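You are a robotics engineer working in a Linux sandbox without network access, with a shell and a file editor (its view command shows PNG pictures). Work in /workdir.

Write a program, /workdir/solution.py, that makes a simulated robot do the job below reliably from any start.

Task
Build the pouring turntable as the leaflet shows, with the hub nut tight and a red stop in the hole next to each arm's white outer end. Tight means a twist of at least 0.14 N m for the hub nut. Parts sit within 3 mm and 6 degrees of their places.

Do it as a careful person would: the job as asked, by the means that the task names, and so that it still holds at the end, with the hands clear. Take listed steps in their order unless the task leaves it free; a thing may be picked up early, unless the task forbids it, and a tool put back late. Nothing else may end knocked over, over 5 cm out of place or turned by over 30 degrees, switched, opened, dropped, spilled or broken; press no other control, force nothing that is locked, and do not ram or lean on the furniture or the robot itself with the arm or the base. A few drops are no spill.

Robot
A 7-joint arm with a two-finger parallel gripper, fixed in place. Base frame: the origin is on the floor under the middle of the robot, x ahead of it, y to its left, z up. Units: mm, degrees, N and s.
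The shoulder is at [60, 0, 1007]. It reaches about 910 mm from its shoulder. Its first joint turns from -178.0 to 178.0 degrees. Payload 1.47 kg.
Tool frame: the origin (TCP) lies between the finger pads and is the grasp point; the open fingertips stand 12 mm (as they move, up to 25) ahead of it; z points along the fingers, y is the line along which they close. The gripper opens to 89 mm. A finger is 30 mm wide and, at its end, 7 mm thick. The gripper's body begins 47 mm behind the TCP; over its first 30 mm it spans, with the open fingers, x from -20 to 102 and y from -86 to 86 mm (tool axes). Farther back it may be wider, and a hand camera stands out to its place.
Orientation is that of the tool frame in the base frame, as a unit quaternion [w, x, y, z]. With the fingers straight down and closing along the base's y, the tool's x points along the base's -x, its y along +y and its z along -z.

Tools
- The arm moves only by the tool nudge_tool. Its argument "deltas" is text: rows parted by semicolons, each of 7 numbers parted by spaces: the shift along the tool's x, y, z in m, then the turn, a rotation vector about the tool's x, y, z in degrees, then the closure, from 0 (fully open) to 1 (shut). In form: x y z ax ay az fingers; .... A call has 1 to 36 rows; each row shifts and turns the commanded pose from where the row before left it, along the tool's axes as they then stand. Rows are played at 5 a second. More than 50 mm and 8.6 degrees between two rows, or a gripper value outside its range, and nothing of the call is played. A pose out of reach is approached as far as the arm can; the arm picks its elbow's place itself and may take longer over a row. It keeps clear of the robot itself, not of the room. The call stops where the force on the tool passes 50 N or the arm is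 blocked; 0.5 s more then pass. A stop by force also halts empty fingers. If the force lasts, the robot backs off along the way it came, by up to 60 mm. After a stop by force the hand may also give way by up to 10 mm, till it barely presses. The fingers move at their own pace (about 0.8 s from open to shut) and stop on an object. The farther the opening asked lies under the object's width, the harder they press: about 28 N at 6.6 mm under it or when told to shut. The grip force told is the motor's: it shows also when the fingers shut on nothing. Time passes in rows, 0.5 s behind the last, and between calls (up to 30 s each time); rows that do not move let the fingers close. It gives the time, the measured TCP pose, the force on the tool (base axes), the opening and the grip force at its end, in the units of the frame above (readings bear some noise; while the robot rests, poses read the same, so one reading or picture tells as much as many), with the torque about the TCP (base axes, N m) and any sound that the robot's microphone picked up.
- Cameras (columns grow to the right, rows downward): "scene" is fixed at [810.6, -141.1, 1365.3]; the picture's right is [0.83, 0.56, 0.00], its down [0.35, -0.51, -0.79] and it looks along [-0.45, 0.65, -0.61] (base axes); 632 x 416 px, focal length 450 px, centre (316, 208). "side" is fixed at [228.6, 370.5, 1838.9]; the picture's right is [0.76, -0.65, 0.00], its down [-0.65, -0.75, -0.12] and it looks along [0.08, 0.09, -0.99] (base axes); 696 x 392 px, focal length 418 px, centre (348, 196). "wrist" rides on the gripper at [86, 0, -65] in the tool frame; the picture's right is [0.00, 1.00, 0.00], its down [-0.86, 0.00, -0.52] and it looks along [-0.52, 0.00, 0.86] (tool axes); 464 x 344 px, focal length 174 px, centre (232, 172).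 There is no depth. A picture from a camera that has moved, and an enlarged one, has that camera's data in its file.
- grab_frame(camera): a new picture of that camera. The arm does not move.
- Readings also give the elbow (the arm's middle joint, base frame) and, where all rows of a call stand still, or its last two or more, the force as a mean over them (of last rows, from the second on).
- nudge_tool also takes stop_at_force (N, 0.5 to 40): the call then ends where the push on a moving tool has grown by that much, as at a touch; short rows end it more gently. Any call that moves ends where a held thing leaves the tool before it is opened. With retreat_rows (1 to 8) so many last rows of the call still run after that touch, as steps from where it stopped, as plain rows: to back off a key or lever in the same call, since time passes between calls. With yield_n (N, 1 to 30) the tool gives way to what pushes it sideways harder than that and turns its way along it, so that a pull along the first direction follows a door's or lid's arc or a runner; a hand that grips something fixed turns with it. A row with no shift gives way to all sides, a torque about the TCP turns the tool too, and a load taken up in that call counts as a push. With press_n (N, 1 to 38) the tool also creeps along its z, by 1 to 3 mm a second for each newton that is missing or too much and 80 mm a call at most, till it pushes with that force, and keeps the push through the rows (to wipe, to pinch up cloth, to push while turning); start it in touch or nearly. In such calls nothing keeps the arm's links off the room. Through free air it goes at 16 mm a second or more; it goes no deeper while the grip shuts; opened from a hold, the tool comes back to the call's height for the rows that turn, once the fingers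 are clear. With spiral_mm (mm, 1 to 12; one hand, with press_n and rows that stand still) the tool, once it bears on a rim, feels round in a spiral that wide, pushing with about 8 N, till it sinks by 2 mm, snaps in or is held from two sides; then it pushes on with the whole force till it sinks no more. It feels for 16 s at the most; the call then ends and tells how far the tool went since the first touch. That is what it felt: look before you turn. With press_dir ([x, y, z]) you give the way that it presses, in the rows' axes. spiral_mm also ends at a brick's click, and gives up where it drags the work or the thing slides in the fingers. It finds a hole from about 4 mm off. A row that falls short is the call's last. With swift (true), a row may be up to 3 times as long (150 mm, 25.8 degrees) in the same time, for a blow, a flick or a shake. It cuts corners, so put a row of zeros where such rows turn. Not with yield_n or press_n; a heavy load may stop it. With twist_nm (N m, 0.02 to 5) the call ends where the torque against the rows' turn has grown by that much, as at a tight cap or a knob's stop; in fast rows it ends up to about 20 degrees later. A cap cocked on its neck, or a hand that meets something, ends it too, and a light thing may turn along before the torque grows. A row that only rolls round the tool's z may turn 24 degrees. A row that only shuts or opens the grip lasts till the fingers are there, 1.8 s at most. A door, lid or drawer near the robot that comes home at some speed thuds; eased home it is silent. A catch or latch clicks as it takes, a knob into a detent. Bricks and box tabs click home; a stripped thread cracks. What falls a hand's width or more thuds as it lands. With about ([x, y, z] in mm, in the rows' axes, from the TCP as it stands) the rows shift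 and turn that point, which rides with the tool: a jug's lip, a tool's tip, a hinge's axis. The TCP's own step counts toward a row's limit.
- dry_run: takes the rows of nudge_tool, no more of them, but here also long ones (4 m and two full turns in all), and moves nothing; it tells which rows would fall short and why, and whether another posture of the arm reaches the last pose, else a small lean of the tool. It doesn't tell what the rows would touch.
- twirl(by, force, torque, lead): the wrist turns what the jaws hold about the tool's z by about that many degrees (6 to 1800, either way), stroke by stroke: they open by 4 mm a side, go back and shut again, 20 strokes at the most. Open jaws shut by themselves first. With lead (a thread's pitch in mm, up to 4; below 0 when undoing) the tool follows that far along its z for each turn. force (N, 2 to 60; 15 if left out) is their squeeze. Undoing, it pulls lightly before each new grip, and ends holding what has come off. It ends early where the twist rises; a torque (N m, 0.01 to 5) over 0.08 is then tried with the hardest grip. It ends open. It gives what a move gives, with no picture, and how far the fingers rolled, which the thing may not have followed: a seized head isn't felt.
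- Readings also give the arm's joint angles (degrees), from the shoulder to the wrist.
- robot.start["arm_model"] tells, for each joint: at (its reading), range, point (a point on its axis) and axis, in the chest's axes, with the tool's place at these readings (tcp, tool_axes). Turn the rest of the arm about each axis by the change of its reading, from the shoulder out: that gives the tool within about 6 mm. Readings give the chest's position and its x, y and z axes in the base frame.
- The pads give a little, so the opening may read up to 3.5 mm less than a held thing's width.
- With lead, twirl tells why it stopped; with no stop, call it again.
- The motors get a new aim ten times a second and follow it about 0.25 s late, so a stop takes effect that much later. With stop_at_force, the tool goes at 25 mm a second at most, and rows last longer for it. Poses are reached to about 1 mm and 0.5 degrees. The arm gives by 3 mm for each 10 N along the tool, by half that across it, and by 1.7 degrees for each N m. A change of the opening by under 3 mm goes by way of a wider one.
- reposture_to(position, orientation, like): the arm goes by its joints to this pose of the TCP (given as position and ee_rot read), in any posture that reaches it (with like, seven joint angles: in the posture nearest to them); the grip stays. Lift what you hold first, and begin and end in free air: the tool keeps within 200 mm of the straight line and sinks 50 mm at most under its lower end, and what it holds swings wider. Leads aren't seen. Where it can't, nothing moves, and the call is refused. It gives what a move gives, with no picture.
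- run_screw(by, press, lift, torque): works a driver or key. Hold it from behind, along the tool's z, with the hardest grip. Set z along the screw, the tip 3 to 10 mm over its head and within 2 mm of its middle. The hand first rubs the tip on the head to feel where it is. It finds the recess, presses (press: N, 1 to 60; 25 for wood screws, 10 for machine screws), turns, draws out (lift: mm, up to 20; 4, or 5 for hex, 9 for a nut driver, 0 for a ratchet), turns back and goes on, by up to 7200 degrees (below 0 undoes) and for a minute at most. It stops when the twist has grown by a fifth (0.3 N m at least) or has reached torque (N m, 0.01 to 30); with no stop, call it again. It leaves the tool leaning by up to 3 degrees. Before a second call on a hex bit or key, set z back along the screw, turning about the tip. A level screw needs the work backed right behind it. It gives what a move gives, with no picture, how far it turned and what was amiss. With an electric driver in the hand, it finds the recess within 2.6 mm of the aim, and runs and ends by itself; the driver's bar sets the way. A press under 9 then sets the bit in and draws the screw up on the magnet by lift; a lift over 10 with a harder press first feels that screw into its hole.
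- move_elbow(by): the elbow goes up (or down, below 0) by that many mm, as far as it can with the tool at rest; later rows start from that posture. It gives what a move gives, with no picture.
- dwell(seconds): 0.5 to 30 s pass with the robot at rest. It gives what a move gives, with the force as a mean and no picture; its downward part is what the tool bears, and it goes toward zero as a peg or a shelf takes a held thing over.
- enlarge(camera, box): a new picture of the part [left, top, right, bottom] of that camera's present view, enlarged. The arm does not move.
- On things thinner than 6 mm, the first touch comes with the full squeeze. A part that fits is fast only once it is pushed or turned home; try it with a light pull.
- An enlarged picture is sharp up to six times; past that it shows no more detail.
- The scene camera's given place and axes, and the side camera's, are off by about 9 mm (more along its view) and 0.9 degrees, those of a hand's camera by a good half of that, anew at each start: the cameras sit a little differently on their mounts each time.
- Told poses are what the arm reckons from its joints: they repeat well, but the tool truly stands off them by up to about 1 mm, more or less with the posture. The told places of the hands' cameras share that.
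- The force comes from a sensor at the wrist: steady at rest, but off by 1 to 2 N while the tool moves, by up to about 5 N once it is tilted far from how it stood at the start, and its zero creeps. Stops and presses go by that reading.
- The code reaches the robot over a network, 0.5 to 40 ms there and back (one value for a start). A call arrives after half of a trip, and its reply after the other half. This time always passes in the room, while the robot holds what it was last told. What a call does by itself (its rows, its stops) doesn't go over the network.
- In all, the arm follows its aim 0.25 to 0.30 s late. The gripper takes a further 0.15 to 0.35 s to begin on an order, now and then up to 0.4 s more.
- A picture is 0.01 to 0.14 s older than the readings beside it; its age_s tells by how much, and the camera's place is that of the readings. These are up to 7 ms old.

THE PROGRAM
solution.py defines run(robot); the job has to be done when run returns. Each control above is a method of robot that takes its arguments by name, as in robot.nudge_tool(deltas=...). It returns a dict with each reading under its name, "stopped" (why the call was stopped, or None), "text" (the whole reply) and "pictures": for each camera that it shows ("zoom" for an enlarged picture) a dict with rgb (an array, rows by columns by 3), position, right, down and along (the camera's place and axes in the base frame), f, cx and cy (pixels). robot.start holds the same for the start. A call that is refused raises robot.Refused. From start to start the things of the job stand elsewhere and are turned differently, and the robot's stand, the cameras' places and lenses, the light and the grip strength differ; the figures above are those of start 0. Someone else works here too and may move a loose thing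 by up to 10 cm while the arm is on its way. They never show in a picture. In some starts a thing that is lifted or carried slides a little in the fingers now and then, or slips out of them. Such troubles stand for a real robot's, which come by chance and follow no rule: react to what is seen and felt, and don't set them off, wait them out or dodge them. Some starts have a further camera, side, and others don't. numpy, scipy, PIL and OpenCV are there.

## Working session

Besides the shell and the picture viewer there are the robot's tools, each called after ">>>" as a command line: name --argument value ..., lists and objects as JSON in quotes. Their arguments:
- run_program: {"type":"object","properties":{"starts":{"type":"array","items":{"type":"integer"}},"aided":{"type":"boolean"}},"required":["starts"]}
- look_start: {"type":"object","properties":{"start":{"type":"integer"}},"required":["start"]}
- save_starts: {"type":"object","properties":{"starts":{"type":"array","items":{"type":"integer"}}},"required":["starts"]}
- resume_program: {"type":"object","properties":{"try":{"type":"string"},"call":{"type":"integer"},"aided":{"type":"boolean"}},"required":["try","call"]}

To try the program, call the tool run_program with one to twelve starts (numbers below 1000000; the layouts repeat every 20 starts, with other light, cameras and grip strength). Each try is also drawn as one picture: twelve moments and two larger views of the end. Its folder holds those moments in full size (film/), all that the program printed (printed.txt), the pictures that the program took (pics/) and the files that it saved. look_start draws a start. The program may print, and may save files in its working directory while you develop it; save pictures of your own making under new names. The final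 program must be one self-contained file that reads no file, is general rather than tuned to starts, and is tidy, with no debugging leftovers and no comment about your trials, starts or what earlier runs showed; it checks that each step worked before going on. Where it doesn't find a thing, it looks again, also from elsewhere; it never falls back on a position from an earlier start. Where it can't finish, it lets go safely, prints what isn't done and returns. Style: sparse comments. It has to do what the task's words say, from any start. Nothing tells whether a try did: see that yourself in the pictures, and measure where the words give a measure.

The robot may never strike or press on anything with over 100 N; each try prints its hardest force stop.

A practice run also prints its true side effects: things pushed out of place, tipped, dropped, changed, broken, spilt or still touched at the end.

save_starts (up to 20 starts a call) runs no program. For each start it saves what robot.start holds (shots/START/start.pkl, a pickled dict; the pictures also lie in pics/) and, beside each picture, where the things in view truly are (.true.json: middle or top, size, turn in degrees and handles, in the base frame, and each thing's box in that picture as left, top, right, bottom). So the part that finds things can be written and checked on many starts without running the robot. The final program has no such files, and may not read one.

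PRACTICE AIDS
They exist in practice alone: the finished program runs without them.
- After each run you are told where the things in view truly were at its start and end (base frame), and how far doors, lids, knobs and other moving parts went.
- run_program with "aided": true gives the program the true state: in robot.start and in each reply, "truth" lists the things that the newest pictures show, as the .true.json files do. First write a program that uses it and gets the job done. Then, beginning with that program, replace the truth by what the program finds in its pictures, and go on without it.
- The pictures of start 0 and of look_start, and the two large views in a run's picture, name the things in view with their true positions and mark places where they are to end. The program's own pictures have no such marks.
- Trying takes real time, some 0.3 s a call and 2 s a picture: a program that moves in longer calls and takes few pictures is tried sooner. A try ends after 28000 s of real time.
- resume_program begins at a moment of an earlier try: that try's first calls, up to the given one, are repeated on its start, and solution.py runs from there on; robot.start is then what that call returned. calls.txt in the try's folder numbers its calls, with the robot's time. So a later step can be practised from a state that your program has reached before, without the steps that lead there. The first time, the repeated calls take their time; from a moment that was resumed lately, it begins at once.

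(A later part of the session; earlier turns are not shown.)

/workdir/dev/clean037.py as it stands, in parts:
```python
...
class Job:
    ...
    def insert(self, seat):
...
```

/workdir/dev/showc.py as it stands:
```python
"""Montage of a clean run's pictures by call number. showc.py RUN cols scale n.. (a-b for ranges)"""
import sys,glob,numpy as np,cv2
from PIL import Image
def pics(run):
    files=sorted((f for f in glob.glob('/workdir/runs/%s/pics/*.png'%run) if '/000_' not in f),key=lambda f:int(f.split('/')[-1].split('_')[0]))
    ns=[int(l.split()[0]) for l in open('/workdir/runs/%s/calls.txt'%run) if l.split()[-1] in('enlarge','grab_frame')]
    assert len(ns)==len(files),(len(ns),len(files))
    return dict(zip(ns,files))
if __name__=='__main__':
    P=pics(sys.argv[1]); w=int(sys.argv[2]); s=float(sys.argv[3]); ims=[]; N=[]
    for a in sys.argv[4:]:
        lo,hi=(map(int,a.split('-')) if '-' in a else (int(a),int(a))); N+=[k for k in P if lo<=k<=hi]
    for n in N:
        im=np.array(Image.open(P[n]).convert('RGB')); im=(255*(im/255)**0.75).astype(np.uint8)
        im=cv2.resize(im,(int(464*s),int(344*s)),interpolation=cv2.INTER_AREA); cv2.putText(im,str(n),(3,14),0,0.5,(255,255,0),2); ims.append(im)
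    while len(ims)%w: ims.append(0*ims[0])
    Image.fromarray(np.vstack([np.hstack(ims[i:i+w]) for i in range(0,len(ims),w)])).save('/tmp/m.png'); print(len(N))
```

```bash
cd /workdir; cat > dev/fin.py <<'E'
import sys,glob,numpy as np,cv2
from PIL import Image
sys.path.insert(0,'/workdir/dev')
from showc import pics
def tile(f,label,s):
    im=np.array(Image.open(f).convert('RGB')); im=(255*(im/255)**0.75).astype(np.uint8)
    im=cv2.resize(im,(int(464*s),int(344*s)),interpolation=cv2.INTER_AREA); cv2.putText(im,label,(3,14),0,0.45,(255,255,0),2); return im
def save(ims,w,out):
    while len(ims)%w: ims.append(0*ims[0])
    Image.fromarray(np.vstack([np.hstack(ims[i:i+w]) for i in range(0,len(ims),w)])).save(out)
runs=[d.split('/')[-1] for d in sorted(glob.glob('/workdir/runs/04[45]_start*'))]
save([tile(list(pics(r).values())[-2],r[9:],0.62) for r in runs],5,'/tmp/a.png')
ims=[]
for r,n in (('044_start2000',293),('044_start2000',324),('044_start2000',477),('044_start2003',221),('044_start2008',275),('044_start2009',227),('045_start2010',233),('045_start2012',354),('045_start2014',292),('045_start2018',383),('045_start2019',358)):
    P=pics(r); before=[k for k in P if k<n][-3:]
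    ims+=[tile(P[k],'%s:%d'%(r[9:],k),0.42) for k in before+[n+1,n+2,n+3,n+5]]
save(ims[:42],7,'/tmp/b.png'); save(ims[42:],7,'/tmp/c.png')
ims=[]
for r in ('044_start2006','045_start2013','045_start2018'):
    P=pics(r)
    def teal(f):
        h=cv2.cvtColor(np.array(Image.open(f).convert('RGB')),cv2.COLOR_RGB2HSV); return ((abs(h[...,0].astype(int)-92)<10)&(h[...,1]>110)&(h[...,2]>40)).mean()
    ks=[k for k in P if teal(P[k])>0.012][-6:]
    ims+=[tile(P[k],'%s:%d'%(r[9:],k),0.5) for k in ks]
save(ims,6,'/tmp/d.png')
E
python dev/fin.py
```

```text
(no output)
```

View /tmp/a.png

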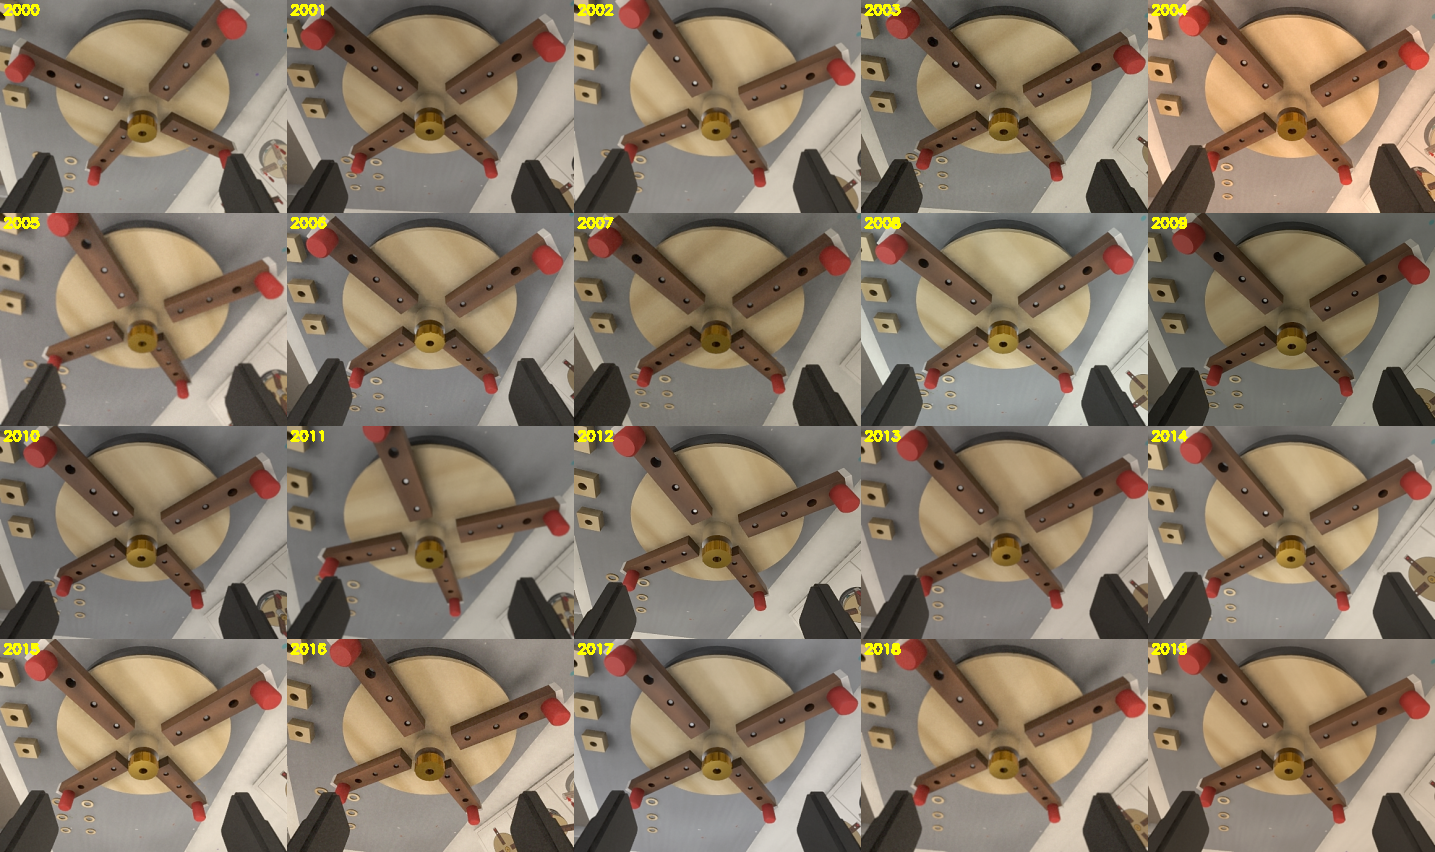

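View /tmp/b.png

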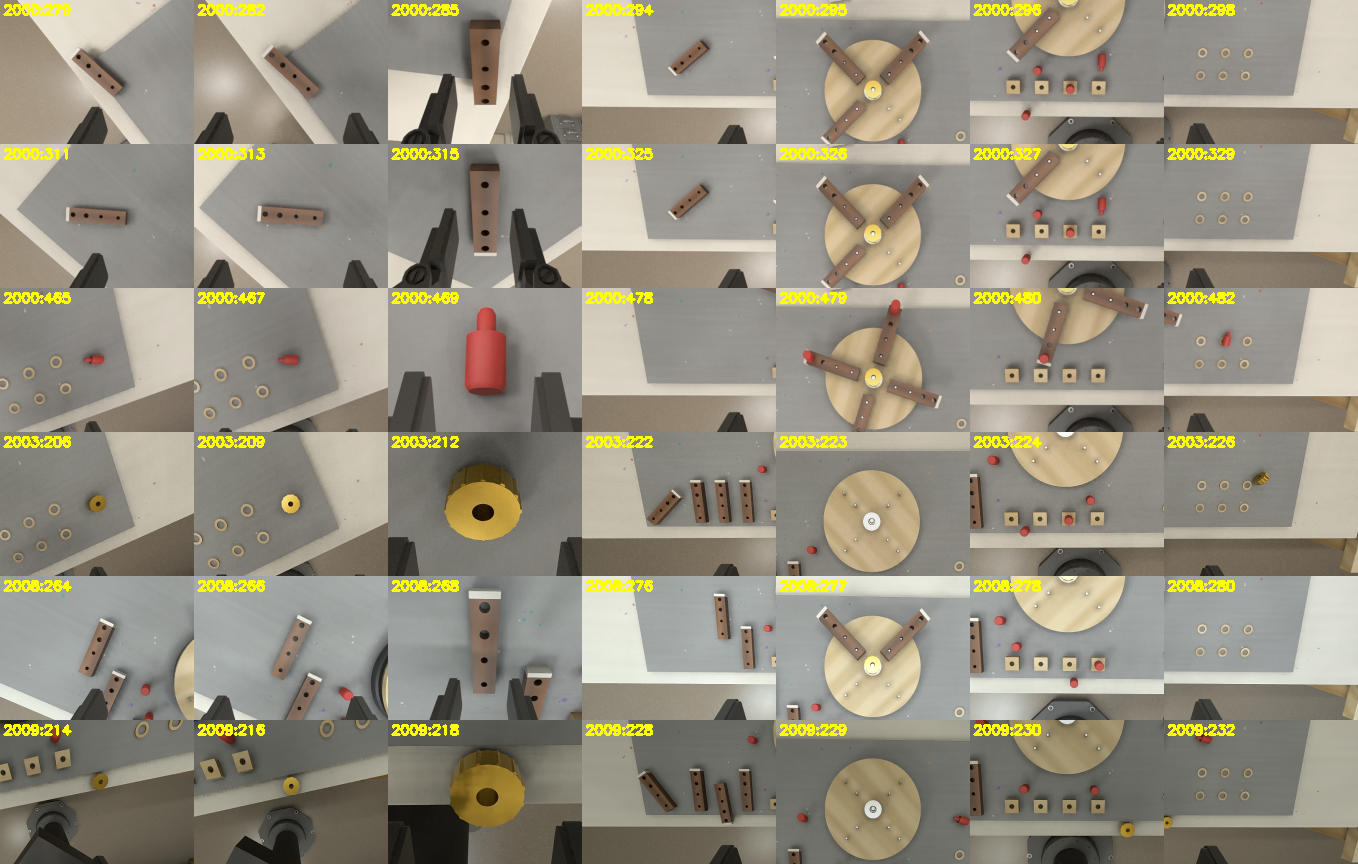

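View /tmp/c.png

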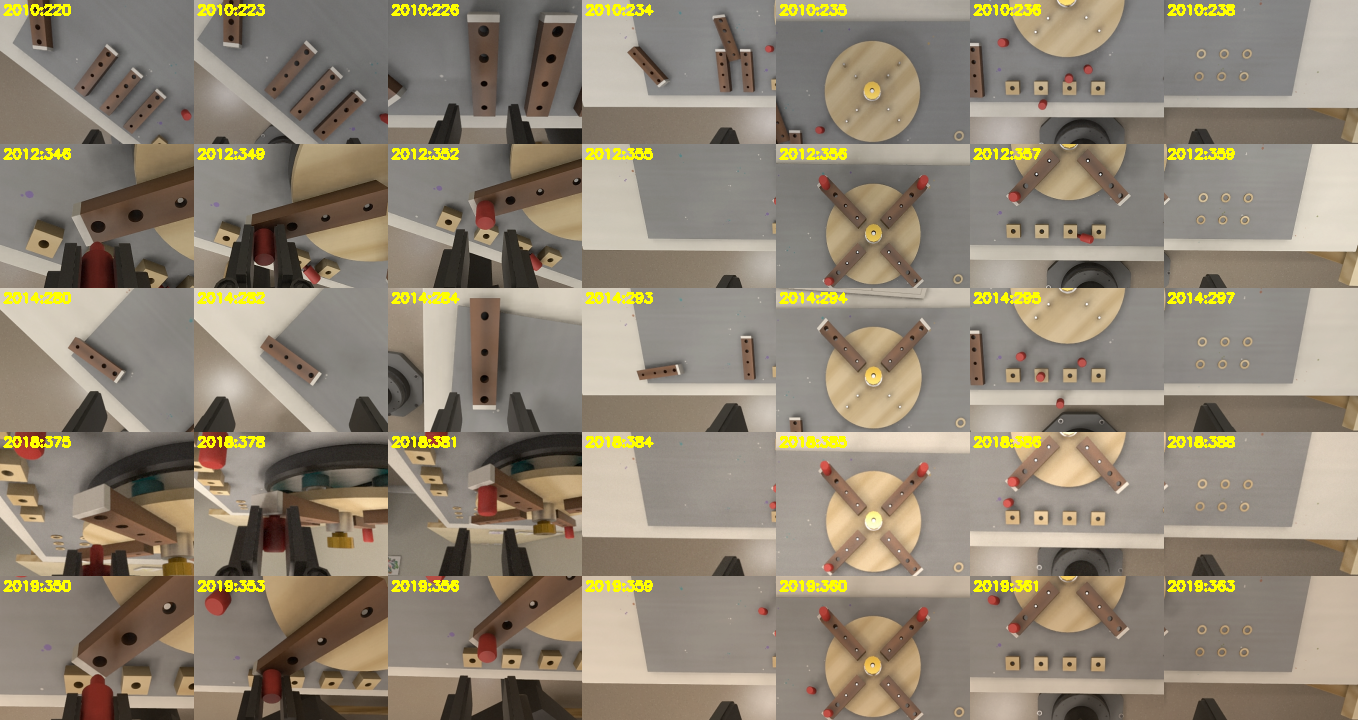

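View /tmp/d.png

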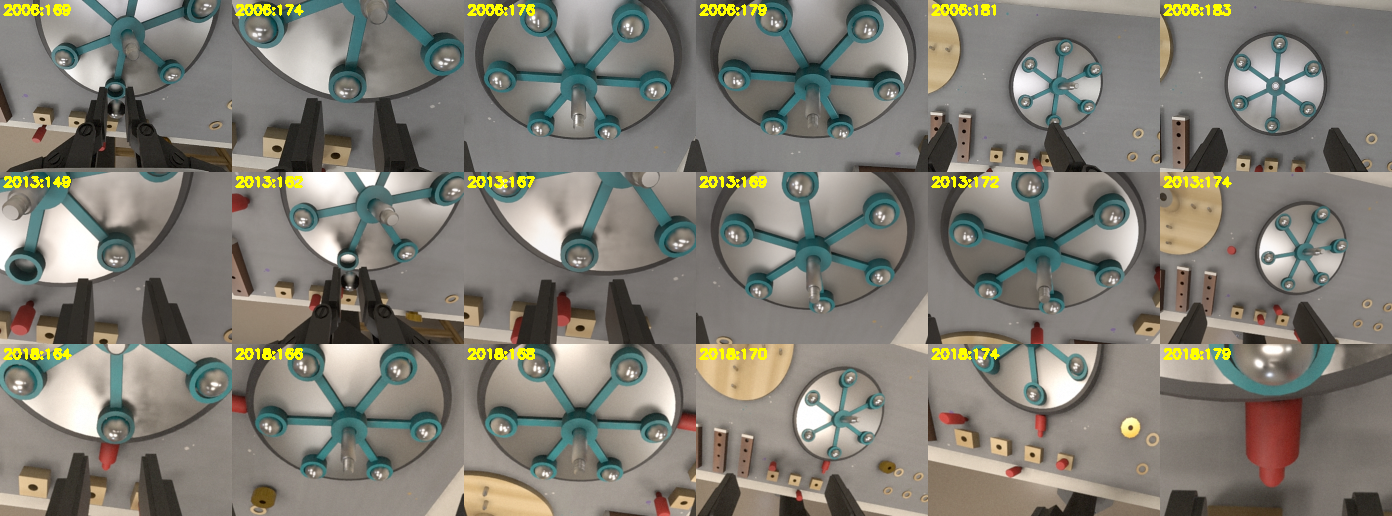

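```bash
cd /workdir; cmp solution.py dev/clean037.py && cmp solution.py runs/045_start2019/solution.py && echo same; grep -n "TIGHT" solution.py | head -3
```

```text
same
1369:TIGHT, PITCH, THREAD_TURN = 0.25, 1.25, 1500
1704:            reply = self.arm.read(self.robot.twirl(by=1800, force=15, torque=TIGHT, lead=PITCH))
1712:                reply = self.arm.read(self.robot.twirl(by=-1800, force=15, torque=2 * TIGHT, lead=-PITCH))
```

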